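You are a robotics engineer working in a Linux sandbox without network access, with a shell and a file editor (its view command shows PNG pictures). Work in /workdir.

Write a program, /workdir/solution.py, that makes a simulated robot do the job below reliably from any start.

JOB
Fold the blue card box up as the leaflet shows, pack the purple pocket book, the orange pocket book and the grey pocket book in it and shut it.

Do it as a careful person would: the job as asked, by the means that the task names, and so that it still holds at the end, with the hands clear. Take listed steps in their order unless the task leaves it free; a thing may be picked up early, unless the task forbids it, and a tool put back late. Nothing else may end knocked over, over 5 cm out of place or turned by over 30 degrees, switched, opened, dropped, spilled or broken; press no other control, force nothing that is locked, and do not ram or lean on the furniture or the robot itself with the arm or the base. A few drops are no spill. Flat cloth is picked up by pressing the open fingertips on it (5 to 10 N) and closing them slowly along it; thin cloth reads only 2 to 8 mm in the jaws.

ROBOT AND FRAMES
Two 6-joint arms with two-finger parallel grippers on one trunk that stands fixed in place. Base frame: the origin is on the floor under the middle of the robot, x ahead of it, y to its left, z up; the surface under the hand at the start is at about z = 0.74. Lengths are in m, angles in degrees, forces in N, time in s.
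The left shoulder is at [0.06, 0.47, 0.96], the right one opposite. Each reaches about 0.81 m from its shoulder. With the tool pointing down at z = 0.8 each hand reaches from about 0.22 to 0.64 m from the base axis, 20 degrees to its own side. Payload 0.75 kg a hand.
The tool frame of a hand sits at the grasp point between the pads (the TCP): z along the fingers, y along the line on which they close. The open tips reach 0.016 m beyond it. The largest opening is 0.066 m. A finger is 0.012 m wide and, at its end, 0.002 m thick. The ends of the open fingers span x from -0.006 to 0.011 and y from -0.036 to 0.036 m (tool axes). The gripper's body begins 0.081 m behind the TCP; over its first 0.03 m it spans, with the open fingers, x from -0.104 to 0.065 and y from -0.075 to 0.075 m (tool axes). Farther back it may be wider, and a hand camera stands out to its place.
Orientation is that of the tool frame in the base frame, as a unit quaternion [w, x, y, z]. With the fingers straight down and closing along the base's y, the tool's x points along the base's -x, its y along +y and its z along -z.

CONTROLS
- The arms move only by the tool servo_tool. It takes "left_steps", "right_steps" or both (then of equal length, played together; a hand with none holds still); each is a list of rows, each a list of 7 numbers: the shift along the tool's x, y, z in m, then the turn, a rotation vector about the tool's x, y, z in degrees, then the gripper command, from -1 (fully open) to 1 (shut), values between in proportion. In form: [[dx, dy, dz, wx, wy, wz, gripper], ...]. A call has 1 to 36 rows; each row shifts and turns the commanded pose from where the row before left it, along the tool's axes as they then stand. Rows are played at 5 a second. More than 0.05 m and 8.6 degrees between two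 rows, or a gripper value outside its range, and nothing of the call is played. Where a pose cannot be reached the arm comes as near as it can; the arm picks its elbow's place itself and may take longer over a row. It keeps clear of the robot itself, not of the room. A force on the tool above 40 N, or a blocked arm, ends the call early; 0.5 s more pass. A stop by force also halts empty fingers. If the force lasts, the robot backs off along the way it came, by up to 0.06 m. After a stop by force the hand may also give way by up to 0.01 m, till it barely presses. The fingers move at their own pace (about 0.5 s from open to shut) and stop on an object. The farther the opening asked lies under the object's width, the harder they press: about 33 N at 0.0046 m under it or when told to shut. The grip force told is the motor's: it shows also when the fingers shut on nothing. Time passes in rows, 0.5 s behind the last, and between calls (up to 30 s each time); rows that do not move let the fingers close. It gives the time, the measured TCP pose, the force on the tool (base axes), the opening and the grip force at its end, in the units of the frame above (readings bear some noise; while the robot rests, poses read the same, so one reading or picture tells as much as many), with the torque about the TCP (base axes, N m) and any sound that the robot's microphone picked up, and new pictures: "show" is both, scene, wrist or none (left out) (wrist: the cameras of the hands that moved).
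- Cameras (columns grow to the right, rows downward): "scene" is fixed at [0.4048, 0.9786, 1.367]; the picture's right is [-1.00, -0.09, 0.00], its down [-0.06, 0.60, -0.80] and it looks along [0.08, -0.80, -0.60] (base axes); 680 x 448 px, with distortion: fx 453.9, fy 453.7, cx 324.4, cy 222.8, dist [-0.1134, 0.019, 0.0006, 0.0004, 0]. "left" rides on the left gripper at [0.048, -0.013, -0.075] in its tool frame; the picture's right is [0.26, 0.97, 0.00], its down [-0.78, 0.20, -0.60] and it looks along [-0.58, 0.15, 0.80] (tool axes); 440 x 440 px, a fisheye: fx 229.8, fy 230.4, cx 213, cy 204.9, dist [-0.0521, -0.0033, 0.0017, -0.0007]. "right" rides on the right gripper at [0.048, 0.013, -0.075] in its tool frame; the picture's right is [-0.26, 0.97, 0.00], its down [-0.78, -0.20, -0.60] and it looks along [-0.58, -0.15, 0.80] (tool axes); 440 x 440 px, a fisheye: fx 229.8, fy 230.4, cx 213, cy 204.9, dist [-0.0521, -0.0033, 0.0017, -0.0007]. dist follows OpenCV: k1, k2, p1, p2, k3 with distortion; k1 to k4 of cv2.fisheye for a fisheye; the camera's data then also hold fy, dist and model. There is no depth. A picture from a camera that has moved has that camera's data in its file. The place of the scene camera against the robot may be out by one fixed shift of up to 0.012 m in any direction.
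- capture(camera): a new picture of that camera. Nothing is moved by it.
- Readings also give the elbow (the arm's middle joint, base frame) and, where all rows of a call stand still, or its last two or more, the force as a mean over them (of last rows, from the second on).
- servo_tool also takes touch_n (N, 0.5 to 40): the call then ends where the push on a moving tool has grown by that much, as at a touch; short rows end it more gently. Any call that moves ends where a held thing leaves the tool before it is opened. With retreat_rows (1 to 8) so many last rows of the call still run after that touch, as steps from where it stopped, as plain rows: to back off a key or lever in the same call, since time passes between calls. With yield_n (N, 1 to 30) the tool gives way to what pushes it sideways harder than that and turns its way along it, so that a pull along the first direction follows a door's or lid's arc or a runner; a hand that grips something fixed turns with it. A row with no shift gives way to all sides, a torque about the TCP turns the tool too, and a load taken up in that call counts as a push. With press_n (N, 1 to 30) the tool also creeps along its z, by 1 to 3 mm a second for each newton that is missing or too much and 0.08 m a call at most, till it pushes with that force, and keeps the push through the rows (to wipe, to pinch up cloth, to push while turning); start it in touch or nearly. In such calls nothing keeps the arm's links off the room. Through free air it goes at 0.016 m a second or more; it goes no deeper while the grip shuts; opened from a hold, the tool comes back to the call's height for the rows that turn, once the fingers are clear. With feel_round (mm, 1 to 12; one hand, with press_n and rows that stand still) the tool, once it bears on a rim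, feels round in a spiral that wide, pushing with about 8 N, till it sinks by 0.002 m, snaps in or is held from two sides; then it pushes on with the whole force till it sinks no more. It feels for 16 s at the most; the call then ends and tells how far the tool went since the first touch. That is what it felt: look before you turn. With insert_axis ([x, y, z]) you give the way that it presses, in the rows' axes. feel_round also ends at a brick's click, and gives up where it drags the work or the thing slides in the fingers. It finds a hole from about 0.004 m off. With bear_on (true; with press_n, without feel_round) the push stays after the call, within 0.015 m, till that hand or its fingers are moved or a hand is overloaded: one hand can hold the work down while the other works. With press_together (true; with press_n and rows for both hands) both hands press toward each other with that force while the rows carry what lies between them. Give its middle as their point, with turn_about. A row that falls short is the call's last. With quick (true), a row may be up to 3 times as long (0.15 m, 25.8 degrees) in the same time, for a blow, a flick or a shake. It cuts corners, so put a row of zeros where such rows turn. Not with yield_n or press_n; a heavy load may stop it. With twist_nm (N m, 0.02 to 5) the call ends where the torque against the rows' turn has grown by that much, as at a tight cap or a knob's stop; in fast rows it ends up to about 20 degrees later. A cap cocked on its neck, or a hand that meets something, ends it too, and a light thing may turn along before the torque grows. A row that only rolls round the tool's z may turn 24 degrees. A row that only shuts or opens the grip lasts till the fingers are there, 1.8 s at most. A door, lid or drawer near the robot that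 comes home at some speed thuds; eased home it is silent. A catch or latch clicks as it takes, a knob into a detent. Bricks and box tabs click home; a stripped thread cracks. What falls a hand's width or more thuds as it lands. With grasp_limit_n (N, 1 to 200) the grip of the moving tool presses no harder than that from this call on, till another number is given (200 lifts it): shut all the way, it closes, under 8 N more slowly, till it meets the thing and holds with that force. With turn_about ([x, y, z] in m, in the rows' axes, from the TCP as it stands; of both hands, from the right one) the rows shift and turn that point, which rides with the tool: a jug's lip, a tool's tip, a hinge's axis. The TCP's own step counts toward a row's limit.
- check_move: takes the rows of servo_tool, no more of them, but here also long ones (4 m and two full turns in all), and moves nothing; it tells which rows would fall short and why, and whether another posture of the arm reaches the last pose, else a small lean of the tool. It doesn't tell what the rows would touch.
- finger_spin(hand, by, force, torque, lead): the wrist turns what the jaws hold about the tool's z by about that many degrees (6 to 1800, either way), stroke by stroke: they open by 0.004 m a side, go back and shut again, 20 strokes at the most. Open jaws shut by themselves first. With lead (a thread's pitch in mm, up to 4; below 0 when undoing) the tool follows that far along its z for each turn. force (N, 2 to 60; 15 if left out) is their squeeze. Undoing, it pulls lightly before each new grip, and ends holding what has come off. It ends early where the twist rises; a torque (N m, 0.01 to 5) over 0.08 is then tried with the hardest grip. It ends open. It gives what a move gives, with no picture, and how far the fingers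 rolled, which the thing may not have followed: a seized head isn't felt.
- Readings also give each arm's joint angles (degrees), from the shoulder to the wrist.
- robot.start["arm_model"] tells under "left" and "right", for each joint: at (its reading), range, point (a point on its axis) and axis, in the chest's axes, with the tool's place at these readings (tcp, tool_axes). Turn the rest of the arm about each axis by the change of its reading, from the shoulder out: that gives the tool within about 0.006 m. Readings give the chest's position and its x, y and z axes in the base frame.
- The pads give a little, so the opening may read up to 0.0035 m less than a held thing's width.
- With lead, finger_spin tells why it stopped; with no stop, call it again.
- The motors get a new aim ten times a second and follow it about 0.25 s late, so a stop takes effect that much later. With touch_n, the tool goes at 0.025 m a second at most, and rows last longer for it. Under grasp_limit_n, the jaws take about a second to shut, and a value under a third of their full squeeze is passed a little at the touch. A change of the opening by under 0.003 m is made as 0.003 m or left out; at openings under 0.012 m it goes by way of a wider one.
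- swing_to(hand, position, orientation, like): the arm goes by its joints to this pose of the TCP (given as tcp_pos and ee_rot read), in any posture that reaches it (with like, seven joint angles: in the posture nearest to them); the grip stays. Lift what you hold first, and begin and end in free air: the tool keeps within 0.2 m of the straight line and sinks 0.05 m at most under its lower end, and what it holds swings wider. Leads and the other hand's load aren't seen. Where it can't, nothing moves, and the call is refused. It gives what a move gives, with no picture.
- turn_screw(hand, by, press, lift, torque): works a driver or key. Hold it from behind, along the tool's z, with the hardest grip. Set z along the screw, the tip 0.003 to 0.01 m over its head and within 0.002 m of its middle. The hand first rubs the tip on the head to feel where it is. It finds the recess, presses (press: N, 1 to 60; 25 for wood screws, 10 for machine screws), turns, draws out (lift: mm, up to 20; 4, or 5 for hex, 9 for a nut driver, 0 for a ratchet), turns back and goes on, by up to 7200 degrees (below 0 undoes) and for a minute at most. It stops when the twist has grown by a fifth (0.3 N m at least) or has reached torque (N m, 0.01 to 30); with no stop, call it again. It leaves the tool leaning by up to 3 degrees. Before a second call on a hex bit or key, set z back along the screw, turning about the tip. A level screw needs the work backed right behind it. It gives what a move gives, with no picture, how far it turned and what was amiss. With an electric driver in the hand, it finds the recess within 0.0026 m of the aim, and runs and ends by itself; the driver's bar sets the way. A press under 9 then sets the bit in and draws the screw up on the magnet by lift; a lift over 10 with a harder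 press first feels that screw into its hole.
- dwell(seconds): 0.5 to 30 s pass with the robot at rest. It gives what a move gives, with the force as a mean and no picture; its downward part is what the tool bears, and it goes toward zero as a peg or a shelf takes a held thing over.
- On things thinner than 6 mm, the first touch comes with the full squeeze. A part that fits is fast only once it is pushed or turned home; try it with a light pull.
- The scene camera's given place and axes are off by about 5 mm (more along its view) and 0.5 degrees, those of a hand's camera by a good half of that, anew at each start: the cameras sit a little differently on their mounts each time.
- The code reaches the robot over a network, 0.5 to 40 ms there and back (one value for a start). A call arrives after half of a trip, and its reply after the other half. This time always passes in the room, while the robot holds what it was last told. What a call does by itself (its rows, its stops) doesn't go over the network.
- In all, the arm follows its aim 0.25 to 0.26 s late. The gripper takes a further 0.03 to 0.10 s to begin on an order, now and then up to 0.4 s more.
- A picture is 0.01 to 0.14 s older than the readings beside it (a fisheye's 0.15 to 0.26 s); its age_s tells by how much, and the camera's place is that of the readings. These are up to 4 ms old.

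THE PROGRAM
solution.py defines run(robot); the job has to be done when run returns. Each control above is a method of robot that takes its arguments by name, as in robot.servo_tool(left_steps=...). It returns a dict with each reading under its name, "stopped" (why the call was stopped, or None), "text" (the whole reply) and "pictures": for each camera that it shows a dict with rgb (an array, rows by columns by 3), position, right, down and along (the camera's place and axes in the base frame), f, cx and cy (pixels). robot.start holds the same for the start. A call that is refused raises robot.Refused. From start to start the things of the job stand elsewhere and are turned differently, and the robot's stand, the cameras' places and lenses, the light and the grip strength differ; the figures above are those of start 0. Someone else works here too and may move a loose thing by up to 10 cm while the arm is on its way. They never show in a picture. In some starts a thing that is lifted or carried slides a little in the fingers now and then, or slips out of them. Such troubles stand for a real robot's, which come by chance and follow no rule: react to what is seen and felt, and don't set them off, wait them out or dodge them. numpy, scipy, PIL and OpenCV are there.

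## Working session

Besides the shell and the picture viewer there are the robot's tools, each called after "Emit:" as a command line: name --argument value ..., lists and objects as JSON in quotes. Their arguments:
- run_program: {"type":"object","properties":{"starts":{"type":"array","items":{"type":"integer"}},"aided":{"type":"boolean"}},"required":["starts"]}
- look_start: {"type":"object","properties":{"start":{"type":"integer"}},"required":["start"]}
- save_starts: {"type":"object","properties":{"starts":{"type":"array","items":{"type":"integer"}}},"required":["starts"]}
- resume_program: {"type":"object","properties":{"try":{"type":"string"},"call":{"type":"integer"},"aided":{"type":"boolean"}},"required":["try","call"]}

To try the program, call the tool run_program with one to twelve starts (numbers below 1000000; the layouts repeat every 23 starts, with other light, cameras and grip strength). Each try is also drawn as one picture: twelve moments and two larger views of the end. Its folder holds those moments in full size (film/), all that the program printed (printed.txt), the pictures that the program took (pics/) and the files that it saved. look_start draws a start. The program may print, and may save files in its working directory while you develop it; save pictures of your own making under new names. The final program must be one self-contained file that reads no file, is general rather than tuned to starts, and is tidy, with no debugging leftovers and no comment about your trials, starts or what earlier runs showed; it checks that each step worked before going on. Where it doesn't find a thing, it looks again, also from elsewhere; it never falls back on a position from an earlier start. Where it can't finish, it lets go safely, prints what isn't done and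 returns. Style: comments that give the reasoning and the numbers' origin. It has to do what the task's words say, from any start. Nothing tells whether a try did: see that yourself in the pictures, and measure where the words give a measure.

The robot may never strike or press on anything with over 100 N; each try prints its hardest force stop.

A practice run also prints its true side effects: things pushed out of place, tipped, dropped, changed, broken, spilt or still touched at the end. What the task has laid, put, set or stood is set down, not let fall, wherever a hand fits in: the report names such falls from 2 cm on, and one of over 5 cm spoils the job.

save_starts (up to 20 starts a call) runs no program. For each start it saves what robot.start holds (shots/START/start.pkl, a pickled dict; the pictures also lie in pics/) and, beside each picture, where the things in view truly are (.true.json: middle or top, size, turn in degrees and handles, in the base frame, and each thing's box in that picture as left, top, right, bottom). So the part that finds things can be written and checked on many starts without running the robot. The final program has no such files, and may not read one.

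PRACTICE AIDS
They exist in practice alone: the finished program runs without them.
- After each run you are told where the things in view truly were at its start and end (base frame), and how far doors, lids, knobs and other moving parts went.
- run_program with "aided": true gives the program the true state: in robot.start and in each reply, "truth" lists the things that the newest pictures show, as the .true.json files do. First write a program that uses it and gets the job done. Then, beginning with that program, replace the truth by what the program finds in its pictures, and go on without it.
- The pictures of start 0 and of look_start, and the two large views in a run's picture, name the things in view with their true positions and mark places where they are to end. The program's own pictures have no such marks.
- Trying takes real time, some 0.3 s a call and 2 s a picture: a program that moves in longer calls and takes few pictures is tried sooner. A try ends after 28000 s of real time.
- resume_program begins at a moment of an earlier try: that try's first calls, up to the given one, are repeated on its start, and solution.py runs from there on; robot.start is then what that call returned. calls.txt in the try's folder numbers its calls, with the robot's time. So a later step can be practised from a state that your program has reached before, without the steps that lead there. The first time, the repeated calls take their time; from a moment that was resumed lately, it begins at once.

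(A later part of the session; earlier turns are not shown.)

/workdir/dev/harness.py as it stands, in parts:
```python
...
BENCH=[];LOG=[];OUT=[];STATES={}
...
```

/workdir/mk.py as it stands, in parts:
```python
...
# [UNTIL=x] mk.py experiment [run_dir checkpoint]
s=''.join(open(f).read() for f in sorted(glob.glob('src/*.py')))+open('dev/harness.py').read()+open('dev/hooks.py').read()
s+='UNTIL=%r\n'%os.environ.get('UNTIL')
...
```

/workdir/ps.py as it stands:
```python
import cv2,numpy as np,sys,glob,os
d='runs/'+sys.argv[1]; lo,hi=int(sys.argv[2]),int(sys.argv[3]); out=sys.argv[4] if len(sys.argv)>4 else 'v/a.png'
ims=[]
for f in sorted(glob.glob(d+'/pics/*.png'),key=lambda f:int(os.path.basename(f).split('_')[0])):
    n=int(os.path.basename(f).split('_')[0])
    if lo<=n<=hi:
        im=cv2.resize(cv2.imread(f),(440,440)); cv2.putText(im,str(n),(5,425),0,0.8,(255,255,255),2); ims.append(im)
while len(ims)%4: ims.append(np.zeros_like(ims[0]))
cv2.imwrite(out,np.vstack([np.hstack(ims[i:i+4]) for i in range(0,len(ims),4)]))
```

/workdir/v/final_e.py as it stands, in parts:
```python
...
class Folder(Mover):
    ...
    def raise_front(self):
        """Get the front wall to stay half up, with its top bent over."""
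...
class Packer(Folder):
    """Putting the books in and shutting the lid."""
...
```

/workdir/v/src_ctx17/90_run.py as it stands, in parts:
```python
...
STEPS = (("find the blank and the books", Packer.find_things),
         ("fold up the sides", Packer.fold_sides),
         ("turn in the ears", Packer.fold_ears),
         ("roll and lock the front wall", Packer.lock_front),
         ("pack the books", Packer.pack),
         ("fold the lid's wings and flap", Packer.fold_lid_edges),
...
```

```bash
cd /workdir && sed -i "s#glob.glob('src/\*.py')#glob.glob(os.environ.get('SRC','src')+'/*.py')#" mk.py && cat > dev/f3.py <<'E'
def main(robot):
    J=Packer(robot); BENCH.append(J)
    for name,(_,f) in zip('found sides ears'.split(),STEPS):
        f(J); J.mark(name)
    J.raise_front(); J.mark('front')
E
ls v/src_ctx17; SRC=v/src_ctx17 python3 mk.py dev/f3.py; cat src/90_run.py; cat src/50_survey.py
```

```text
10_base.py
20_arm.py
30_cam.py
35_box.py
40_blank.py
45_books.py
50_survey.py
60_bench.py
65_move.py
70_fold.py
75_pack.py
90_run.py
# --------------------------------------------------------------------------------------- the job

STEPS = (("find the blank and the books", Packer.find_things),
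         ("fold up the sides", Packer.fold_sides),
         ("turn in the ears", Packer.fold_ears),
         ("roll and lock the front wall", Packer.lock_front),
         ("pack the books", Packer.pack),
         ("fold the lid's wings and flap", Packer.fold_lid_edges),
         ("shut the lid", Packer.shut))


def run(robot):
    packer = Packer(robot)
    for n, (_, step) in enumerate(STEPS):
        try:
            step(packer)
        except (Failed, robot.Refused) as reason:
            print("Gave up: %s. Not done: %s." % (reason, ", ".join(what for what, _ in STEPS[n:])))
            break
    for step in (packer.get_clear, packer.left.park, packer.right.park):
        with suppress(Failed, robot.Refused):
            step()
# ----------------------------------------------------------------------- the box as it is folded

# Points along the rim of each panel's inner face, and points 1 mm farther along the rim.
RIMS = {name: np.array([points, points + np.cross(Z, normals)])
        for name, panel in PANELS.items() for points, normals in [edge_samples(np.array(panel[3]), 4.0)]}


def faces(box, eye, move):
    """For each panel, what takes its inner face to the face turned to the eye; cut edges are not blue."""
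    frames = {name: move @ box.frame(name) for name in PANELS}
    return {name: T if apply(inverse(T), eye)[2] > 0 else T @ up(-CARD) for name, T in frames.items()}


def cast(points, eye):
    """Where points appear on the table's plane, z = 0, when seen from `eye`."""
    return eye + (points - eye) * (eye[2] / np.maximum(eye[2] - points[..., 2:], 0.2 * eye[2]))


def silhouette(box, eye, low, size, step, move=np.eye(4)):
    """The box's outline on the table's plane as a mask."""
    mask = np.zeros((size, size), np.uint8)
    for name, T in faces(box, eye, move).items():
        cells = (cast(apply(T, [(x, y, CARD) for x, y in PANELS[name][3]]), eye)[:, :2] - low) / step
        cv2.fillConvexPoly(mask, cv2.convexHull(np.round(cells * 16).astype(np.int32)), 1, shift=4)
    return mask


def match_box(camera, box, loose, reach, turn):
    """The place, and the angles of the `loose` creases, whose outline best covers the blue.

    Also returns the share of the blue that this explains."""
    step, half = 2.5, 340.0
    low, size, margin = vec(-half, 50 - half), int(2 * half / step), int(reach / step)

    def evidence(margin):
        view = camera.plan_view(box.place, low - margin * step, low + (size + margin - 0.5) * step, step)
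        masks = colour_masks(camera.tint(view))
        return masks["card"].astype(np.float32) - masks["wood"], apply(inverse(box.place), camera.pose[:3, 3])

    for _ in range(2 if loose else 1):
        (blue, eye), best = evidence(margin), (-np.inf, None)
        for yaw in np.arange(-turn, turn + 1, 2):
            turned = about(50 * Y, rot_z(yaw))
            mask = silhouette(box, eye, low, size, step, turned)
            score = cv2.matchTemplate(blue, mask.astype(np.float32), cv2.TM_CCORR)
            row, column = np.unravel_index(np.argmax(score), score.shape)
            if score[row, column] > best[0]:
                best = (score[row, column], pose(p=vec(column - margin, row - margin, 0) * step) @ turned)
        box = Box(box.place @ best[1], box.angles)
        (blue, eye), margin, turn = evidence(0), 6, 2
        for name, angles in loose.items():
            # Of angles that look alike, the one nearest to what is expected wins.
            cost = cv2.contourArea(hull(PANELS[name][3])) / 2500
            box = max((box.folded({name: a}) for a in angles), key=lambda other: (
                (blue * silhouette(other, eye, low, size, step)).sum()
                - cost * abs(other.angles[name] - box.angles[name])))
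    mask = silhouette(box, eye, low, size, step)
    near = cv2.dilate(mask, np.ones((21, 21))) > 0
    wrong = ((blue < 0) & (mask > 0)).sum() + ((blue > 0) & near & (mask == 0)).sum()
    return box, 1 - (wrong + 50) / (((blue > 0) & near).sum() + 50)


def fit_box(camera, box, loose):
    """Refine the place and the folded creases on the box's outline against the table.

    Also returns the number of edge points that agree with the result."""
    names = [name for name in PANELS if box.angles[name] or name in loose]
    # How far the rough match may be out: about two of its steps.
    doubt = vec(5, 5, 2, *(8 if name in loose else 2 for name in names))
    camera = camera.placed(inverse(box.place) @ camera.pose)
    eye, low = camera.pose[:3, 3], vec(-400, -350)

    def model(x):
        return box.folded({name: box.angles[name] + a for name, a in zip(names, x[3:])}), pose(rot_z(x[2]), (*x[:2], 0))

    def rims(x):
        other, move = model(x)
        return cast(np.concatenate([apply(T, RIMS[name]) for name, T in faces(other, eye, move).items()], 1), eye)

    x = np.zeros(len(doubt))
    for radius in (7, 5, 3, 2.5):
        (other, move), (points, ahead) = model(x), rims(x)
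        normals = np.cross(ahead - points, Z)
        normals /= np.linalg.norm(normals, axis=1)[:, None] + 1e-9
        mask = silhouette(other, eye, low, 1600, 0.5, move)
        out, back = (camera.sample(mask, ((points + d * normals)[:, :2] - low) / 0.5).astype(int) for d in (0.8, -0.8))
        outer, outwards = out != back, normals * (back - out)[:, None]
        pixels, normal, offset, found = card_edge(camera, points[outer], outwards[outer], radius)
        J = np.column_stack([((camera.project(rims(x + d)[0][outer]) - pixels) * normal).sum(1) / 0.05
                             for d in 0.05 * np.eye(len(x))])
        change = np.zeros(len(x))
        for n in range(8):
            # Neighbouring points err alike, so each counts as a measurement to no better than 1 px.
            weight = found / (1 + ((offset - J @ change) / max(0.6, radius / (1 + n))) ** 2)
            change = np.linalg.solve(J.T @ (J * weight[:, None]) + np.diag(doubt ** -2.0),
                                     J.T @ (weight * offset) - x / doubt ** 2)
        x += change
    other, move = model(x)
    angles = {**box.angles, **{name: other.angles[name] for name in loose}}
    return Box(box.place @ move, angles), int((found & (np.abs(offset - J @ change) < 1)).sum())


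def find_cut_edge(camera, box, name, angles):
    """The angle of a panel that stands over other card, where only its upper cut edge shows: a thin
    brown line on the blue. None if there is no such line."""
    red = cv2.GaussianBlur(camera.rgb[..., 0] / camera.wood[0], (0, 0), 1.2)
    lines = cv2.morphologyEx(red, cv2.MORPH_TOPHAT, np.ones((9, 9)))

    def strength(angle):
        points = apply(box.folded({name: angle}).frame(name), RIMS[name][0] - Z * CARD / 2)
        points = points[points[:, 2] > 0.8 * points[:, 2].max()]
        return np.sqrt(camera.sample(lines, camera.project(apply(box.place, points)))).mean()

    best = max(angles, key=strength)
    return best if strength(best) > 0.19 else None


# ------------------------------------------------------------------------------------- the table

def hull(points):
    return cv2.convexHull(np.asarray(points, np.float32)[:, :2].copy())


def inside(polygon, point):
    """How far a point lies inside a polygon."""
    return cv2.pointPolygonTest(polygon, (float(point[0]), float(point[1])), True)


def find_top(cells, evidence):
    """The table's top as a polygon. Its front and left edges, the only ones within reach, are the
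    right angle that takes in the most evidence of wood."""
    best = (-np.inf, None)
    for turn in np.arange(-25, 25.1, 0.5):
        outwards = rot_z(turn)[:2, :2] * (-1, 1)
        sums, fronts, lefts = np.histogram2d(*(cells @ outwards).T, 400, weights=evidence)
        taken = sums.cumsum(0).cumsum(1)
        i, j = np.unravel_index(np.argmax(taken), taken.shape)
        if taken[i, j] > best[0]:
            corners = [(fronts[i + 1] - a, lefts[j + 1] - b) for a in (0, 1000) for b in (0, 1500)]
            best = (taken[i, j], hull(corners @ outwards.T))
    return best[1]


class Table:
    """A map of where the table is, and where it is bare."""
    STEP, LOW, HIGH = 3.0, vec(100, -700), vec(900, 900)

    def __init__(self, cameras, blank, books):
        bare = seen = evidence = 0
        cells = np.stack(np.meshgrid(*(np.arange(a, b, self.STEP) for a, b in zip(self.LOW, self.HIGH))), -1)
        for camera in cameras:
            view = camera.plan_view(on_table(0, 0, 0), self.LOW, self.HIGH, self.STEP)
            tint = camera.tint(view)
            masks, eye = colour_masks(tint), camera.pose[:3, 3]
            steep = np.linalg.norm(cells - eye[:2], axis=-1) < 1.3 * (eye[2] - TABLE)
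            # Dark planks look orange. Wooden things differ from the table only in being lighter or darker.
            shade = np.clip(tint[..., 2] * 80 + 128, 0, 255).astype(np.uint8)
            odd = ~(masks["wood"] | masks["orange"]) | (cv2.absdiff(shade, cv2.medianBlur(shade, 21)) > 16)
            # Seams and knots in the wood are too thin to fill much of a 15 mm square.
            odd = cv2.blur(odd.astype(np.float32), (5, 5)) > 0.35
            valid = steep & (cv2.dilate(masks["none"].astype(np.uint8), np.ones((5, 5))) == 0)
            bare, seen = bare + (valid & ~odd), seen + valid
            # The floor is wooden too, but has at most half of the table's excess of red over blue.
            # The blank tells nothing either way, since it may hang over the edge.
            warmth = (view[..., 0] - view[..., 2]) / (camera.wood[0] - camera.wood[2])
            evidence = evidence + (valid & ~masks["card"]) * np.clip(warmth - 0.6, -0.2, 0.2)
        self.top = find_top(cells[seen > 0], evidence[seen > 0] / seen[seen > 0])
        _, things, sizes, _ = cv2.connectedComponentsWithStats((bare <= 0.5 * seen).astype(np.uint8))
        # Specks of under 30 cells are half the size of the smallest block.
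        self.lay_out((things == 0) | (sizes[things, cv2.CC_STAT_AREA] < 30), blank, books)

    def lay_out(self, free, blank, books):
        """Mark where the table is `free` but for the job's own things, and the `air` over which the box may hang."""
        self.free, air = free.astype(np.uint8), np.ones(free.shape, np.uint8)
        outline = apply(blank, np.c_[OUTLINE, np.zeros(len(OUTLINE))])
        for thing in [outline] + [apply(book, BOOK_CORNERS) for book in books]:
            self.paint(self.free, thing, 1, 21)
        self.paint(air, self.top, 0, 0)
        self.free[air > 0] = 0
        # The edge is blurred by a centimetre in the map, and must not pass for a thing on the table.
        self.air = cv2.dilate(air, np.ones((11, 11)))

    def paint(self, image, points, value, margin):
        polygon = ((hull(points) - self.LOW) / self.STEP).astype(np.int32)
        cv2.fillConvexPoly(image, polygon, value)
        cv2.polylines(image, [polygon], True, value, int(2 * margin / self.STEP) + 1)

    def rooms(self, free, things=()):
        """A function that tells how far the nearest of some points is from each obstacle: from each
        of the things, and from each patch that is not `free`."""
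        free = free.copy()
        for corners in things:
            self.paint(free, corners, 0, 0)
        outside, nearest = cv2.distanceTransformWithLabels(free, cv2.DIST_L2, 5)
        distance = np.clip(outside - cv2.distanceTransform(1 - free, cv2.DIST_L2, 5), -99, 99)
        obstacles = nearest.max() + 1

        def rooms_at(points):
            columns, rows = np.round((points[:, :2] - self.LOW) / self.STEP).astype(int).T
            cells, least = np.ravel_multi_index((rows, columns), free.shape, "clip"), np.full(obstacles, 99.0)
            np.minimum.at(least, nearest.flat[cells], distance.flat[cells].astype(float))
            return least * self.STEP
        return rooms_at

    def room(self, free, things=()):
        """The same for the nearest obstacle alone."""
        rooms = self.rooms(free, things)
        return lambda points: rooms(points).min()
```

Emit:
run_program --starts '[154]' --aided true

```text
start 154: the program ran to its end; ended at 838 s after 486 calls; force stops 0; side effects: none; picture: runs/113_start154/film.png
truly, at the start (base frame, m): blue card box middle [0.428, 0.298, 0.741], turned -71.0 degrees; purple pocket book middle [0.341, 0.031, 0.748], turned 13.0 degrees; blue card box inside top [0.43, 0.299, 0.743], turned -71.0 degrees; orange pocket book middle [0.505, 0.063, 0.748], turned -110.0 degrees; grey pocket book middle [0.333, -0.239, 0.748], turned -87.0 degrees; letter i block middle [0.279, -0.06, 0.752], turned -82.0 degrees; blue card box right front ear middle [0.384, 0.146, 0.741], turned to -0.0 degrees (shut 90.0, open 0.0); blue card box right side middle [0.47, 0.174, 0.741], turned to 0.0 degrees (shut 90.0, open 0.0); blue card box left side middle [0.386, 0.422, 0.741], turned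 to 0.0 degrees (shut 90.0, open 0.0); blue card box left back ear middle [0.47, 0.45, 0.741], turned to 0.0 degrees (shut 90.0, open 0.0); letter r block middle [0.517, -0.214, 0.752], turned -90.0 degrees; blue card box back wall middle [0.512, 0.326, 0.741], turned to -0.0 degrees (shut 90.0, open 0.0); blue card box left front ear middle [0.301, 0.393, 0.741], turned to -0.0 degrees (shut 90.0, open 0.0); blue card box left lid wing middle [0.555, 0.467, 0.741], turned to 0.0 degrees (shut 90.0, open 0.0); blue card box inner wall middle [0.293, 0.253, 0.741], turned to -0.0 degrees (shut 90.0, open 0.0); blue card box wall top middle [0.318, 0.262, 0.741], turned to -0.0 degrees (shut 90.0, open 0.0)
truly, at the end (base frame, m): blue card box middle [0.448, 0.311, 0.742], turned -58.0 degrees; purple pocket book middle [0.341, 0.031, 0.748], turned 13.0 degrees; blue card box inside top [0.45, 0.312, 0.743], turned -58.0 degrees; orange pocket book middle [0.348, -0.097, 0.748], turned 151.0 degrees; grey pocket book middle [0.333, -0.239, 0.748], turned -87.0 degrees; blue card box inner wall middle [0.379, 0.269, 0.799], turned to 1.4 degrees (shut 90.0, open 0.0); blue card box wall top middle [0.365, 0.26, 0.777], turned to 82.4 degrees (shut 90.0, open 0.0); blue card box front wall middle [0.378, 0.269, 0.758], turned to 43.1 degrees (shut 90.0, open 0.0); blue card box right front ear middle [0.436, 0.214, 0.765], turned to 88.4 degrees (shut 90.0, open 0.0); blue card box left front ear middle [0.356, 0.344, 0.765], turned to 88.3 degrees (shut 90.0, open 0.0); blue card box right side middle [0.503, 0.221, 0.766], turned to 91.9 degrees (shut 90.0, open 0.0); blue card box right back ear middle [0.542, 0.276, 0.765], turned to 88.4 degrees (shut 90.0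, open 0.0); blue card box left side middle [0.393, 0.401, 0.766], turned to 91.8 degrees (shut 90.0, open 0.0); blue card box left back ear middle [0.46, 0.411, 0.765], turned to 86.9 degrees (shut 90.0, open 0.0); blue card box back wall middle [0.523, 0.358, 0.742], turned to -0.0 degrees (shut 90.0, open 0.0); blue card box lid middle [0.594, 0.401, 0.742], turned to 0.0 degrees (shut 90.0, open 0.0)
truly, parts that move: blue card box right front ear turns from 90 (shut) to 0 (open) degrees: -0 at the start, -72.6 to 151.5 on the way, 88.4 at the end; blue card box right side turns from 90 (shut) to 0 (open) degrees: 0 at the start, 0 to 159 on the way, 91.9 at the end; blue card box left side turns from 90 (shut) to 0 (open) degrees: 0 at the start, 0 to 157.8 on the way, 91.8 at the end; blue card box left back ear turns from 90 (shut) to 0 (open) degrees: 0 at the start, -68.5 to 150.2 on the way, 86.9 at the end; blue card box back wall turns from 90 (shut) to 0 (open) degrees: -0 at the start, -0.7 to 1.5 on the way, -0 at the end; blue card box left front ear turns from 90 (shut) to 0 (open) degrees: -0 at the start, -68.6 to 150.7 on the way, 88.3 at the end; blue card box left lid wing turns from 90 (shut) to 0 (open) degrees: 0 at the start, 0 to 0.3 on the way, 0.3 at the end; blue card box inner wall turns from 90 (shut) to 0 (open) degrees: -0 at the start, -1.2 to 14.7 on the way, 1.4 at the end
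```

```bash
cd /workdir && awk 'NR>=300 && NR<=445 {printf "%s:%.1f%s ", $1, $2-p, ($4=="dwell"?"D":""); p=$2}' runs/108_start154/calls.txt; echo; sed -n '/checkpoint ears/,$p' runs/113_start154/out.txt | sed -e 's/LS=.*RBE=[^ ]* //; s/tilt.*//' | cut -c1-200; python3 ps.py 108_start154 350 480
```

```text
300:547.5 301:5.5D 302:2.1 303:2.4 304:1.1 305:0.9 306:1.1 307:1.4 308:0.8 309:1.6 310:1.7 311:0.7 312:0.8 313:1.1 314:1.1 315:0.7 316:1.3 317:1.5 318:0.9 319:0.8 320:0.7 321:0.7 322:0.7 323:1.8 324:0.9 325:6.9 326:4.3 327:3.5D 328:1.4 329:2.1 330:1.6 331:0.9 332:1.3 333:0.8 334:0.7 335:1.5 336:1.9 337:0.8 338:0.7 339:0.7 340:0.7 341:1.3 342:0.7 343:2.0 344:1.3 345:3.7 346:3.5D 347:1.7 348:2.2 349:1.5 350:0.9 351:1.1 352:0.8 353:0.7 354:1.6 355:0.7 356:1.8 357:1.9 358:0.7 359:0.8 360:1.3 361:0.7 362:2.1 363:0.8 364:3.7 365:1.5 366:6.5D 367:2.6 368:2.1 369:1.5 370:0.9 371:1.4 372:0.7 373:0.7 374:1.6 375:1.7 376:1.2 377:1.1 378:0.7 379:1.1 380:1.6 381:0.9 382:0.7 383:0.8 384:2.2 385:0.9 386:7.0 387:4.2 388:3.5D 389:1.3 390:2.2 391:1.5 392:1.1 393:1.4 394:0.7 395:0.7 396:1.4 397:1.9 398:0.8 399:1.1 400:0.7 401:1.9 402:0.8 403:4.2 404:3.5D 405:1.7 406:2.2 407:1.5 408:1.1 409:1.4 410:0.7 411:0.7 412:4.1 413:1.3 414:0.7 415:0.7 416:0.8 417:0.7 418:1.3 419:1.3 420:3.2 421:1.1 422:1.3 423:0.9 424:1.6 425:0.7 426:0.7 427:3.9 428:1.9 429:0.7 430:1.2 431:0.7 432:2.0 433:0.9 434:2.6 435:0.9 436:6.5D 437:2.2 438:2.1 439:1.5 440:1.1 441:1.4 442:0.7 443:0.7 444:1.6 445:2.0 
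#360 checkpoint ears
#369 over 0.2
#369 met 1.5 tips [53.2  2.2  0.2] [-12.3   1.8   6.2] open 65.8 0.2 F [ 2. -4.  1.] | box [0.426, 0.304, 0.742] -59 
#377 wall top -1.7 o=65.2 O=63.3 tips [46.5  1.6 24.3] [-12.5   1.6   2.4] open 63.0 7.1 F [11. -6. 28.] WT=15.3 IW=14.7 | box [0.426, 0.304, 0.742] -59 
#378 wall top top 45 d=12 O=59.2 tips [28.9  1.4 44.1] [-12.8   1.4   3.2] open 58.4 6.3 F [ 9. -7. 27.] WT=44.5 IW=14.7 | box [0.426, 0.304, 0.742] -59 
#386 see 0.99 185 err [ 4.1 -2.3] -1.2 rfe+4 lbe+2 WT=21 IW=-1.2 | box [0.426, 0.304, 0.742] -59 
#394 wall top top 45 d=11 O=51.9 tips [24.6 -0.3 38.5] [-11.3  -0.4   3. ] open 50.5 3.8 F [ 9. -9. 27.] WT=63.9 IW=12.4 | box [0.426, 0.304, 0.742] -59 
#402 see 0.99 188 err [ 3.8 -2.6] -1.3 rfe+4 lbe+2 WT=33.7 IW=0.9 | box [0.427, 0.304, 0.742] -59 
#413 wall top top 45 d=17 O=42.3 tips [ 6.7  0.2 24.3] [-14.9   0.2   3.2] open 30.2 0.0 F [ 8. -5. 15.] WT=98 IW=10.8 | box [0.427, 0.303, 0.742] -59 
#414 closed g=142 end=12.5 tips [-6.2  0.2 10.9] [-14.4   0.2   2.7] open 11.6 0.0 F [11. -6. 23.] WT=124.8 IW=6.6 | box [0.427, 0.303, 0.742] -59 
#422 see 0.99 214 err [ 3.6 -0.8] -1.2 rfe+4 lbe+2 WT=72.6 IW=1.5 | box [0.43, 0.304, 0.742] -59 
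#433 wall top top 35 d=36 O=28.1 tips [-2.  -0.9 24.4] [-33.7  -0.8   2.6] open 38.5 0.0 F [ 9. -9. 24.] WT=108.1 IW=4.6 | box [0.429, 0.303, 0.742] -59 
#434 closed g=143 end=22.4 tips [-15.4  -0.9  15. ] [-33.2  -0.8   2.6] open 21.7 0.0 F [ 8. -6. 23.] WT=138.7 IW=7.4 | box [0.429, 0.303, 0.742] -59 
#442 see 0.99 210 err [ 3.1 -1.3] -1.0 rfe+4 lbe+2 WT=82 IW=1.5 | box [0.432, 0.304, 0.742] -59 
#450 over 1.8
#450 met 1.0 tips [48.1  0.6  1.3] [-17.6   0.3   7.4] open 66.0 0.2 F [ 2. -5.  2.] WT=82 IW=1.5 | box [0.441, 0.309, 0.742] -59 
#458 front wall -1.7 o=64.4 O=62.1 tips [41.1  0.1 24. ] [-16.5  -0.2   2.3] open 61.6 5.9 F [12. -8. 27.] FW=29.1 WT=90.7 IW=1.5 | box [0.442, 0.309, 0.741] -59 
#459 front wall top 45 d=16 O=56.5 tips [22.9 -0.1 42.2] [-16.8  -0.3   3. ] open 55.8 5.7 F [10. -8. 26.] FW=59.9 WT=90.7 IW=1.5 | box [0.442, 0.309, 0.741] -59 
#467 see 0.99 216 err [ 3.1 -0.8] -1.2 rfe+4 lbe+2 FW=31.3 WT=82.5 IW=1.5 | box [0.443, 0.31, 0.742] -59 
#478 front wall top 45 d=5 O=40.2 tips [24.4  0.2 28.8] [-1.4  0.6  3. ] open 36.5 6.3 F [ 12. -10.  26.] FW=79.6 WT=82.4 IW=1.5 | box [0.445, 0.309, 0.741] -59 
#486 see 0.99 213 err [ 3.  -1.5] -1.2 rfe+4 lbe+2 FW=43.1 WT=82.4 IW=1.4 | box [0.448, 0.311, 0.742] -58 
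#486 checkpoint front
```

View /workdir/v/a.png

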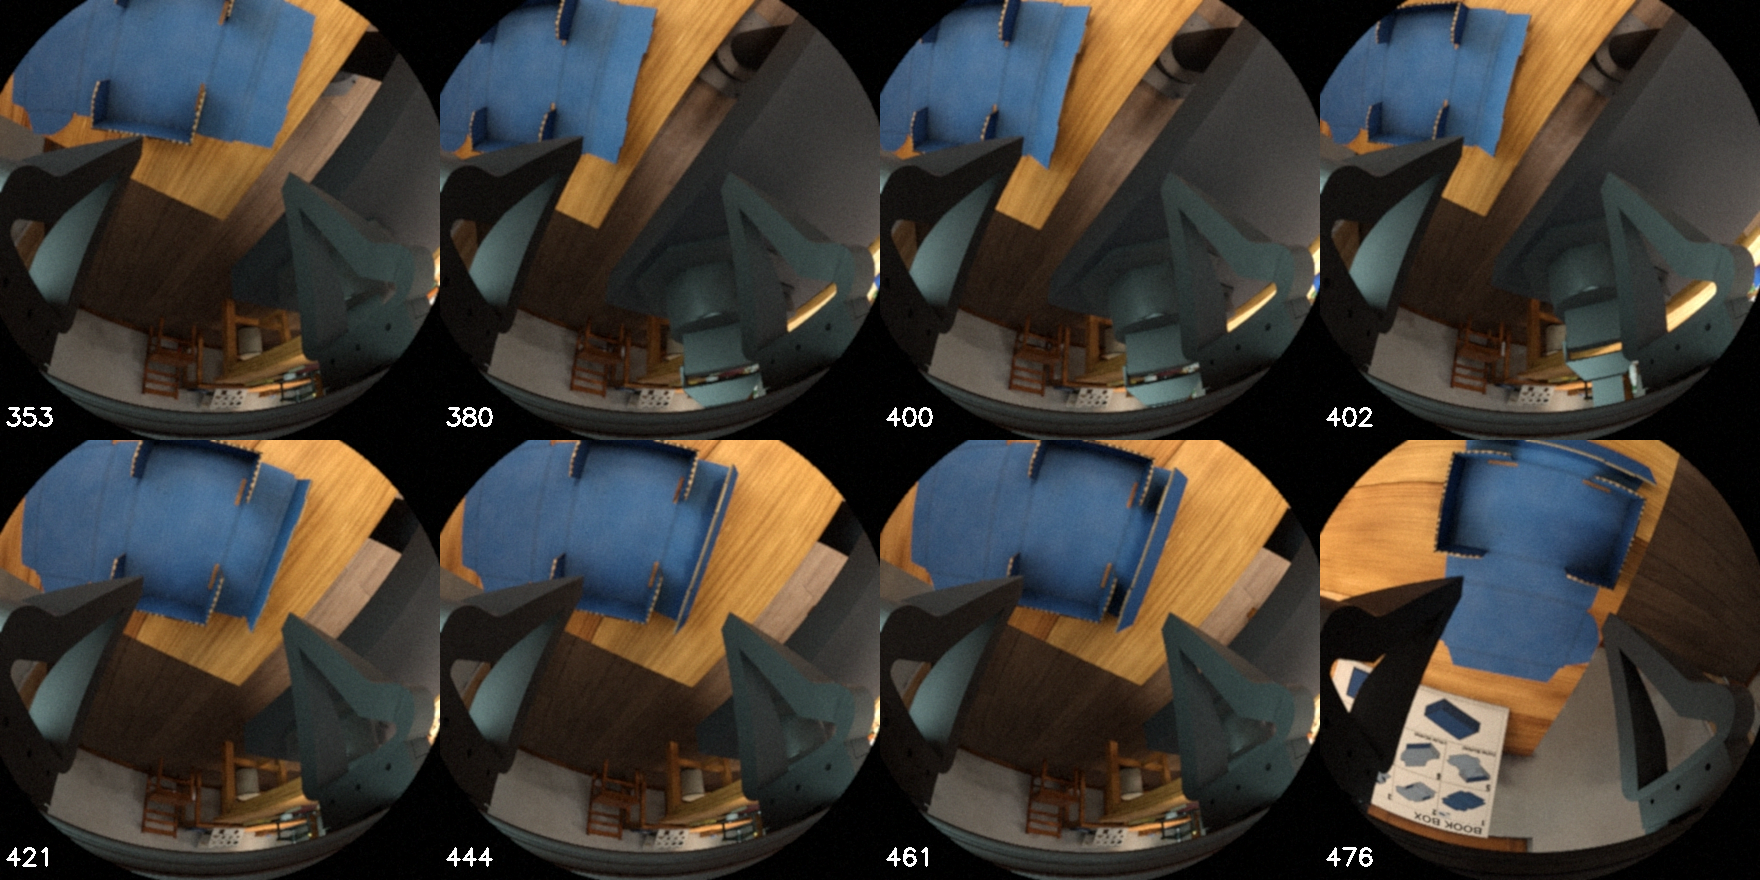

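```bash
cd /workdir && cat > solution.py <<'E'
def run(robot):
    r=robot.start
    print(r['left_opening'],r['left_grasp_force'],r['left_contact_force'],r['left_tcp_pos'],r['left_ee_rot'],[(t['name'][14:],t.get('now')) for t in r.get('truth',[]) if 'wall' in t['name']])
E
```

```text
(no output)
```

Emit:
resume_program --try "108_start154" --call 326 --aided true

```text
start 154: the program ran to its end; ended at 591 s after 0 calls; force stops 0; side effects: book box front is still touched; book box inner is still touched; picture: runs/114_start154/film.png
truly, at the start (base frame, m): blue card box middle [0.428, 0.298, 0.741], turned -71.0 degrees; purple pocket book middle [0.341, 0.031, 0.748], turned 13.0 degrees; blue card box inside top [0.43, 0.299, 0.743], turned -71.0 degrees; orange pocket book middle [0.505, 0.063, 0.748], turned -110.0 degrees; grey pocket book middle [0.333, -0.239, 0.748], turned -87.0 degrees; letter i block middle [0.279, -0.06, 0.752], turned -82.0 degrees; blue card box right front ear middle [0.384, 0.146, 0.741], turned to -0.0 degrees (shut 90.0, open 0.0); blue card box right side middle [0.47, 0.174, 0.741], turned to 0.0 degrees (shut 90.0, open 0.0); blue card box left side middle [0.386, 0.422, 0.741], turned to 0.0 degrees (shut 90.0, open 0.0); blue card box left back ear middle [0.47, 0.45, 0.741], turned to 0.0 degrees (shut 90.0, open 0.0); letter r block middle [0.517, -0.214, 0.752], turned -90.0 degrees; blue card box back wall middle [0.512, 0.326, 0.741], turned to -0.0 degrees (shut 90.0, open 0.0); blue card box left front ear middle [0.301, 0.393, 0.741], turned to -0.0 degrees (shut 90.0, open 0.0); blue card box left lid wing middle [0.555, 0.467, 0.741], turned to 0.0 degrees (shut 90.0,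 open 0.0); blue card box inner wall middle [0.293, 0.253, 0.741], turned to -0.0 degrees (shut 90.0, open 0.0); blue card box wall top middle [0.318, 0.262, 0.741], turned to -0.0 degrees (shut 90.0, open 0.0)
truly, at the end (base frame, m): blue card box middle [0.436, 0.342, 0.742], turned -75.0 degrees; purple pocket book middle [0.341, 0.031, 0.748], turned 13.0 degrees; blue card box inside top [0.438, 0.342, 0.743], turned -75.0 degrees; orange pocket book middle [0.349, -0.097, 0.748], turned -119.0 degrees; grey pocket book middle [0.333, -0.239, 0.748], turned -87.0 degrees; blue card box inner wall middle [0.312, 0.307, 0.765], turned to 35.3 degrees (shut 90.0, open 0.0); blue card box wall top middle [0.325, 0.311, 0.743], turned to 26.9 degrees (shut 90.0, open 0.0); blue card box front wall middle [0.351, 0.318, 0.741], turned to -0.1 degrees (shut 90.0, open 0.0); blue card box left front ear middle [0.356, 0.399, 0.765], turned to 87.0 degrees (shut 90.0, open 0.0); blue card box right front ear middle [0.397, 0.25, 0.766], turned to 87.6 degrees (shut 90.0, open 0.0); blue card box left side middle [0.408, 0.443, 0.766], turned to 91.9 degrees (shut 90.0, open 0.0); blue card box right side middle [0.465, 0.239, 0.766], turned to 89.8 degrees (shut 90.0, open 0.0); blue card box left back ear middle [0.475, 0.434, 0.765], turned to 87.5 degrees (shut 90.0, open 0.0); blue card box right back ear middle [0.517, 0.281, 0.766], turned to 88.4 degrees (shut 90.0, open 0.0); blue card box back wall middle [0.521, 0.365, 0.742], turned to -0.0 degrees (shut 90.0, open 0.0); blue card box lid middle [0.601, 0.387, 0.742], turned to 0.0 degrees (shut 90.0, open 0.0)
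truly, parts that move: blue card box right front ear turns from 90 (shut) to 0 (open) degrees: -0 at the start, -42.3 to 150.3 on the way, 87.6 at the end; blue card box right side turns from 90 (shut) to 0 (open) degrees: 0 at the start, 0 to 152.4 on the way, 89.8 at the end; blue card box left side turns from 90 (shut) to 0 (open) degrees: 0 at the start, 0 to 158.3 on the way, 91.9 at the end; blue card box left back ear turns from 90 (shut) to 0 (open) degrees: 0 at the start, -70.5 to 150.1 on the way, 87.5 at the end; blue card box back wall turns from 90 (shut) to 0 (open) degrees: -0 at the start, -0.8 to 2 on the way, -0 at the end; blue card box left front ear turns from 90 (shut) to 0 (open) degrees: -0 at the start, -70.5 to 149.1 on the way, 87 at the end; blue card box left lid wing turns from 90 (shut) to 0 (open) degrees: 0 at the start, 0 to 0.4 on the way, 0.4 at the end; blue card box inner wall turns from 90 (shut) to 0 (open) degrees: -0 at the start, -0.1 to 35.3 on the way, 35.3 at the end
0.0571 8.4 [-9.2, 1.5, 24.3] [0.3361, 0.3116, 0.7815] [0.33, 0.754, -0.522, -0.224] [('inner wall', 35.3), ('wall top', 26.9), ('front wall', -0.1), ('back wall', -0.0)]
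```

Emit:
resume_program --try "108_start154" --call 345 --aided true

```text
start 154: the program ran to its end; ended at 619 s after 0 calls; force stops 0; side effects: book box front is still touched; book box inner is still touched; picture: runs/115_start154/film.png
truly, at the start (base frame, m): blue card box middle [0.428, 0.298, 0.741], turned -71.0 degrees; purple pocket book middle [0.341, 0.031, 0.748], turned 13.0 degrees; blue card box inside top [0.43, 0.299, 0.743], turned -71.0 degrees; orange pocket book middle [0.505, 0.063, 0.748], turned -110.0 degrees; grey pocket book middle [0.333, -0.239, 0.748], turned -87.0 degrees; letter i block middle [0.279, -0.06, 0.752], turned -82.0 degrees; blue card box right front ear middle [0.384, 0.146, 0.741], turned to -0.0 degrees (shut 90.0, open 0.0); blue card box right side middle [0.47, 0.174, 0.741], turned to 0.0 degrees (shut 90.0, open 0.0); blue card box left side middle [0.386, 0.422, 0.741], turned to 0.0 degrees (shut 90.0, open 0.0); blue card box left back ear middle [0.47, 0.45, 0.741], turned to 0.0 degrees (shut 90.0, open 0.0); letter r block middle [0.517, -0.214, 0.752], turned -90.0 degrees; blue card box back wall middle [0.512, 0.326, 0.741], turned to -0.0 degrees (shut 90.0, open 0.0); blue card box left front ear middle [0.301, 0.393, 0.741], turned to -0.0 degrees (shut 90.0, open 0.0); blue card box left lid wing middle [0.555, 0.467, 0.741], turned to 0.0 degrees (shut 90.0, open 0.0); blue card box inner wall middle [0.293, 0.253, 0.741], turned to -0.0 degrees (shut 90.0, open 0.0); blue card box wall top middle [0.318, 0.262, 0.741], turned to -0.0 degrees (shut 90.0, open 0.0)
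truly, at the end (base frame, m): blue card box middle [0.435, 0.342, 0.742], turned -75.0 degrees; purple pocket book middle [0.341, 0.031, 0.748], turned 13.0 degrees; orange pocket book middle [0.349, -0.097, 0.748], turned -119.0 degrees; grey pocket book middle [0.333, -0.239, 0.748], turned -87.0 degrees; blue card box inner wall middle [0.32, 0.31, 0.768], turned to 64.6 degrees (shut 90.0, open 0.0); blue card box wall top middle [0.324, 0.311, 0.743], turned to 22.4 degrees (shut 90.0, open 0.0); blue card box front wall middle [0.35, 0.318, 0.741], turned to -0.0 degrees (shut 90.0, open 0.0); blue card box left front ear middle [0.355, 0.399, 0.765], turned to 86.9 degrees (shut 90.0, open 0.0); blue card box right front ear middle [0.396, 0.251, 0.766], turned to 87.5 degrees (shut 90.0, open 0.0); blue card box left side middle [0.407, 0.444, 0.766], turned to 91.9 degrees (shut 90.0, open 0.0); blue card box right side middle [0.464, 0.239, 0.766], turned to 89.8 degrees (shut 90.0, open 0.0); blue card box left back ear middle [0.474, 0.434, 0.765], turned to 87.5 degrees (shut 90.0, open 0.0); blue card box right back ear middle [0.516, 0.281, 0.766], turned to 88.4 degrees (shut 90.0, open 0.0); blue card box back wall middle [0.52, 0.365, 0.742], turned to -0.0 degrees (shut 90.0, open 0.0); blue card box lid middle [0.6, 0.387, 0.741], turned to 0.0 degrees (shut 90.0, open 0.0); blue card box left lid wing middle [0.571, 0.503, 0.742], turned to 0.4 degrees (shut 90.0, open 0.0)
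truly, parts that move: blue card box right front ear turns from 90 (shut) to 0 (open) degrees: -0 at the start, -0 to 87.6 on the way, 87.5 at the end; blue card box right side turns from 90 (shut) to 0 (open) degrees: 0 at the start, 0 to 89.8 on the way, 89.8 at the end; blue card box left side turns from 90 (shut) to 0 (open) degrees: 0 at the start, 0 to 91.9 on the way, 91.9 at the end; blue card box left back ear turns from 90 (shut) to 0 (open) degrees: 0 at the start, 0 to 87.5 on the way, 87.5 at the end; blue card box back wall turns from 90 (shut) to 0 (open) degrees: -0 at the start, -0 to -0 on the way, -0 at the end; blue card box left front ear turns from 90 (shut) to 0 (open) degrees: -0 at the start, -0 to 87 on the way, 86.9 at the end; blue card box left lid wing turns from 90 (shut) to 0 (open) degrees: 0 at the start, 0 to 0.4 on the way, 0.4 at the end; blue card box inner wall turns from 90 (shut) to 0 (open) degrees: -0 at the start, -0 to 64.6 on the way, 64.6 at the end
0.0434 3.4 [-12.5, 2.7, 20.1] [0.3362, 0.3108, 0.7768] [0.328, 0.754, -0.522, -0.226] [('inner wall', 64.6), ('wall top', 22.4), ('front wall', -0.0), ('back wall', -0.0)]
```

```bash
cd /workdir && for f in $(ls -t runs/*/out.txt | head -75); do a=$(grep -E "wall top -?[0-9.]+ o=" $f | sed -E 's/.*wall top (-?[0-9.]+) o=([0-9.]+) O=([0-9.]+) tips (\[.*\]) (\[.*\]) open ([0-9.]+) ([0-9.]+) F (\[[^]]*\]).* (WT=[^ ]*) (IW=[^ ]*).*/\2 \3 \5 \6 \7 \8 \9 \10/' | tail -1| cut -c1-90); b=$(grep -m1 -E "wall top top 45" $f | sed -E 's/.*d=([0-9]+) O=([0-9.]+) tips (\[.*\]) (\[.*\]) open ([0-9.]+) ([0-9.]+) F (\[[^]]*\]).* (WT=[^ ]*) (IW=[^ ]*).*/\2 \5 \6 \7 \8 \9/'| cut -c1-70); [ -n "$a" ] && echo "${f:5:12} $a || $b"; done
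```

```text
113_start154 65.2 63.3 [-12.5   1.6   2.4] 63.0 7.1 [11. -6. 28.] WT=15.3 -1.70 || 59.2 58.4 6.3 [ 9. -7. 27.] WT=44.5 IW=14.7
107_start139 58.0 56.8 [-4.4 -0.7  0.8] 55.4 0.0 [11. -4. 21.] WT=35.3 -2.90 || 55.6 52.6 6.3 [11. -6. 24.] WT=37.5 IW=14.4
103_start119 65.0 63.2 [-17.    0.6   1.9] 62.5 7.9 [14. -1. 25.] WT=15 -2.00 || 59.1 57.3 7.0 [11. -1. 25.] WT=43.3 IW=14.5
103_start120 61.6 60.1 [-9.6  0.3  0.2] 59.9 5.3 [13. -2. 24.] WT=14.9 -2.90 || #405 wall top top 45 d=10 O=57.9 tips [24.5 -0.6 33.3] [-8.3 -0.8  1.3
103_start107 64.0 62.2 [-8.6 -0.2  1.1] 59.7 4.9 [ 9. -6. 23.] WT=31.3 -2.90 || 59.4 47.2 0.1 [ 5. -5. 14.] WT=11.4 IW=-1.4
103_start95/ 63.5 61.8 [-7.9 -1.   1. ] 61.2 6.3 [10. -9. 26.] WT=17 -2.90 || 58.2 57.0 6.3 [  9. -11.  22.] WT=45.5 IW=14.6
102_start118 63.4 61.7 [-8. -2.  1.] 61.1 6.9 [10. -8. 24.] WT=15.2 -2.30 || #392 wall top top 45 d=9 O=57.5 tips [27.1 -2.3 36.6] [-7.5 -2.8  2.2]
102_start95/ 64.2 62.4 [-9.3 -3.1  0.8] 61.9 6.4 [11. -9. 27.] WT=16 -2.30 || 58.6 57.8 5.1 [ 9. -9. 22.] WT=44.1 IW=14.5
102_start102 63.6 61.9 [-16.4  -2.6   1.2] 59.4 7.0 [ 9.  5. 21.] WT=36.8 -2.30 || 58.6 46.2 0.0 [-4. -4. 24.] WT=6.1 IW=-1.3
102_start104 61.8 60.2 [-10.2   1.5   1.7] 59.7 11.2 [13. -5. 28.] WT=14.4 -2.90 || #351 wall top top 45 d=10 O=57.8 tips [22.4  0.  34.9] [-10.6  -0.2   
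102_start113 65.3 63.4 [37.9  3.2 23.5] 62.9 7.9 [11. -6. 20.] WT=15.7 -2.30 || 59.3 56.3 4.7 [ 5. -2. 20.] WT=42.2 IW=14.5
097_start80/ 64.0 62.2 [47.4 -0.2 22.6] 61.9 7.5 [12.  8. 26.] WT=15.1 -2.00 || 58.5 57.4 5.2 [ 9.  6. 25.] WT=43.1 IW=14.9
097_start83/ 62.2 60.6 [-16.1  -2.1   1.1] 59.8 8.0 [10.  5. 20.] WT=24.8 -2.90 || 59.4 48.8 0.1 [-1. -2. 23.] WT=7.6 IW=-1.3
093_start67/ 65.3 63.4 [-19.7  -3.    1.7] 62.9 6.9 [11.  4. 26.] WT=16 -2.00 || 59.3 58.0 4.4 [ 2. -1. 24.] WT=43.7 IW=14.6
093_start61/ 62.4 60.8 [-5.9  0.8  1. ] 60.1 8.0 [12. -7. 27.] WT=15.4 -2.90 || 57.5 56.4 7.1 [ 9. -6. 26.] WT=43.1 IW=14.7
093_start57/ 65.1 63.2 [47.3 -1.4 23.3] 62.7 8.7 [12.  5. 24.] WT=15.8 -2.30 || 59.2 58.1 6.3 [10.  6. 25.] WT=44.8 IW=14.8
093_start68/ 64.2 62.4 [42.3  2.2 22.9] 61.9 7.1 [15. -2. 26.] WT=15.2 -2.00 || 58.6 57.4 4.3 [12. -2. 25.] WT=42.7 IW=14.8
093_start49/ 63.2 61.5 [46.   0.7 23.4] 61.2 7.7 [12. -8. 27.] WT=16.1 -2.60 || 58.0 57.2 7.0 [ 9. -5. 22.] WT=44.5 IW=14.7
093_start69/ 64.2 62.4 [43.4  0.9 23.1] 61.9 7.2 [13. -4. 23.] WT=14.7 -2.00 || 58.6 57.5 4.3 [ 9. -4. 25.] WT=42.8 IW=14.8
092_start63/ 64.5 62.7 [-14.7   0.1   1.6] 62.2 8.8 [15. -1. 26.] WT=15.1 -2.60 || 58.8 57.6 5.7 [11. -1. 24.] WT=41.6 IW=17.6
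092_start59/ 64.7 62.9 [-10.1  -0.8   0.7] 62.4 7.6 [11. -9. 27.] WT=18.7 -1.10 || 59.1 47.7 0.0 [ 7. -6. 12.] WT=3.3 IW=-1.3
092_start48/ 62.9 61.2 [41.7 -1.  22.5] 61.0 7.8 [16.  1. 24.] WT=18.9 -2.00 || 58.2 48.9 0.1 [ 7.  0. 16.] WT=3.7 IW=-1.3
092_start66/ 62.2 60.6 [43.6  2.4 22.1] 58.9 7.8 [13. -4. 25.] WT=14.4 -2.90 || 57.4 55.8 5.2 [10. -4. 23.] WT=41.4 IW=14.5
092_start53/ 62.9 61.2 [-15.    0.9   0.8] 60.9 7.5 [11. -2. 21.] WT=14.5 -2.00 || 57.8 57.1 5.0 [ 9. -2. 22.] WT=42.3 IW=14.3
092_start65/ 62.0 60.4 [-6.2  1.7  1.8] 60.1 8.9 [13. -9. 27.] WT=15.7 -2.90 || 57.3 56.2 8.1 [10. -8. 24.] WT=44.2 IW=14.9
092_start52/ 64.0 62.2 [-10.7   2.2   0.6] 61.7 7.8 [11. -5. 24.] WT=15.1 -2.00 || 58.5 57.5 5.4 [ 8. -7. 24.] WT=43.7 IW=14.7
092_start62/ 59.6 58.2 [-3.6  3.3  1.5] 57.6 4.7 [ 12. -10.  27.] WT=24 -2.60 || 59.2 47.2 0.0 [ 7. -6. 15.] WT=7.4 IW=-1.4
092_start55/ 60.8 59.3 [-4.6  0.4  0.9] 58.8 8.2 [14. -7. 26.] WT=14.9 -2.90 || 56.5 55.2 8.1 [11. -7. 26.] WT=42.4 IW=14.7
092_start57/ 60.5 59.1 [49.7  0.1 21.6] 58.6 5.0 [11.  5. 21.] WT=14.6 -2.90 || #442 wall top top 45 d=11 O=58.9 tips [-10.3   1.8   2.3] [22.4  1.7 3
092_start61/ 64.4 62.6 [-9.6 -0.3  1.1] 62.0 7.4 [10. -5. 24.] WT=15.7 -2.60 || 58.8 57.4 6.5 [ 8. -6. 23.] WT=43.9 IW=14.6
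091_start51/ 64.2 62.4 [45.8 -0.3 21.7] 58.7 8.0 [11.  3. 23.] WT=42.8 -1.10 || 58.6 56.1 6.8 [10.  5. 20.] WT=42.7 IW=13.8
091_start60/ 65.0 63.2 [-17.   -1.8   1.8] 59.6 10.1 [10.  5. 20.] WT=40.3 -2.90 || 58.2 54.5 5.1 [ 6.  0. 20.] WT=40.7 IW=14.3
091_start64/ 63.9 62.2 [-15.    3.1   1.4] 61.8 7.6 [11. -3. 22.] WT=15.1 -2.30 || 58.5 56.1 7.2 [11. -4. 20.] WT=42.1 IW=14.6
091_start24/ 61.4 59.9 [-12.1   1.1   2.1] 59.5 7.6 [13. -3. 22.] WT=14.7 -2.90 || 56.9 56.0 4.9 [ 9. -3. 22.] WT=41.2 IW=13.2
091_start27/ 60.2 58.8 [-1.4 -0.   1.4] 58.3 4.8 [10. -9. 27.] WT=14.6 -2.90 || 56.2 55.1 7.3 [  9. -10.  22.] WT=41.3 IW=14.5
091_start33/ 63.7 62.0 [-16.9  -2.5   1.4] 61.6 6.7 [10.  8. 19.] WT=15.1 -2.30 || 58.3 57.4 5.5 [ 0. -2. 24.] WT=42.9 IW=14.4
090_start31/ 64.5 62.7 [43.8 -2.2 23.5] 62.4 6.9 [14.  7. 26.] WT=18.8 -1.50 || 58.6 47.4 0.1 [ 8.  2. 16.] WT=2.9 IW=-1.4
090_start45/ 64.0 62.2 [-13.1   0.2   0.9] 61.7 7.6 [13. -4. 24.] WT=15.1 -20 || 58.5 56.2 7.7 [12. -5. 22.] WT=42.5 IW=14.6
090_start33/ 65.5 63.6 [-18.8  -2.2   1.4] 63.3 6.8 [11.  7. 22.] WT=15.8 -20 || 59.4 54.2 7.0 [ 8.  1. 19.] WT=40.2 IW=14
090_start35/ 65.0 63.2 [-11.2  -1.9   2. ] 62.8 6.9 [ 6. -6. 26.] WT=15.7 -1.50 || 59.1 47.5 0.0 [ 5. -6. 16.] WT=11 IW=-1.3
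090_start27/ 64.5 62.7 [-17.4   0.    1.6] 62.4 8.0 [14. -2. 23.] WT=15.2 -20 || #571 wall top top 45 d=10 O=58.3 tips [18.9  0.8 33.6] [-13.5   0.8   
090_start24/ 65.6 63.7 [-12.8   0.7   1.9] 63.2 9.2 [15. -8. 31.] WT=14.8 -1.50 || #555 wall top top 45 d=12 O=59.1 tips [20.4  1.7 34.9] [-11.8   1.4   
086_start11/ 64.5 62.7 [47.7  0.2 22.7] 62.1 7.8 [14.  6. 26.] WT=14.7 -20 || 58.8 48.9 0.2 [ 8.  5. 20.] WT=8 IW=-1.4
086_start19/ 65.0 63.2 [-11.8  -1.4   1.1] 62.8 7.4 [ 12. -11.  27.] WT=17.4 -20 || 59.1 48.0 0.0 [ 6. -5. 15.] WT=1.2 IW=-1.2
086_start0/o 65.1 63.2 [-11.8  -0.6   1.5] 62.9 7.2 [10. -9. 29.] WT=15.5 -1.50 || 59.2 57.7 8.7 [  8. -10.  28.] WT=44.2 IW=14.8
086_start21/ 64.4 62.6 [38.6  3.3 22.6] 62.0 7.0 [13. -5. 21.] WT=14.9 -1.50 || 58.8 53.0 7.0 [ 7. -1. 19.] WT=38.5 IW=13.9
086_start8/o 64.5 62.7 [-15.   -0.5   1.9] 62.2 9.2 [14.  8. 27.] WT=14.8 -20 || 58.8 57.3 7.1 [12.  7. 24.] WT=42.5 IW=14.8
086_start12/ 65.5 63.6 [-13.5  -1.3   2.1] 63.1 8.5 [ 5. -0. 27.] WT=15.7 -20 || 59.4 52.0 6.0 [ 5. -6. 20.] WT=38.4 IW=13.7
```

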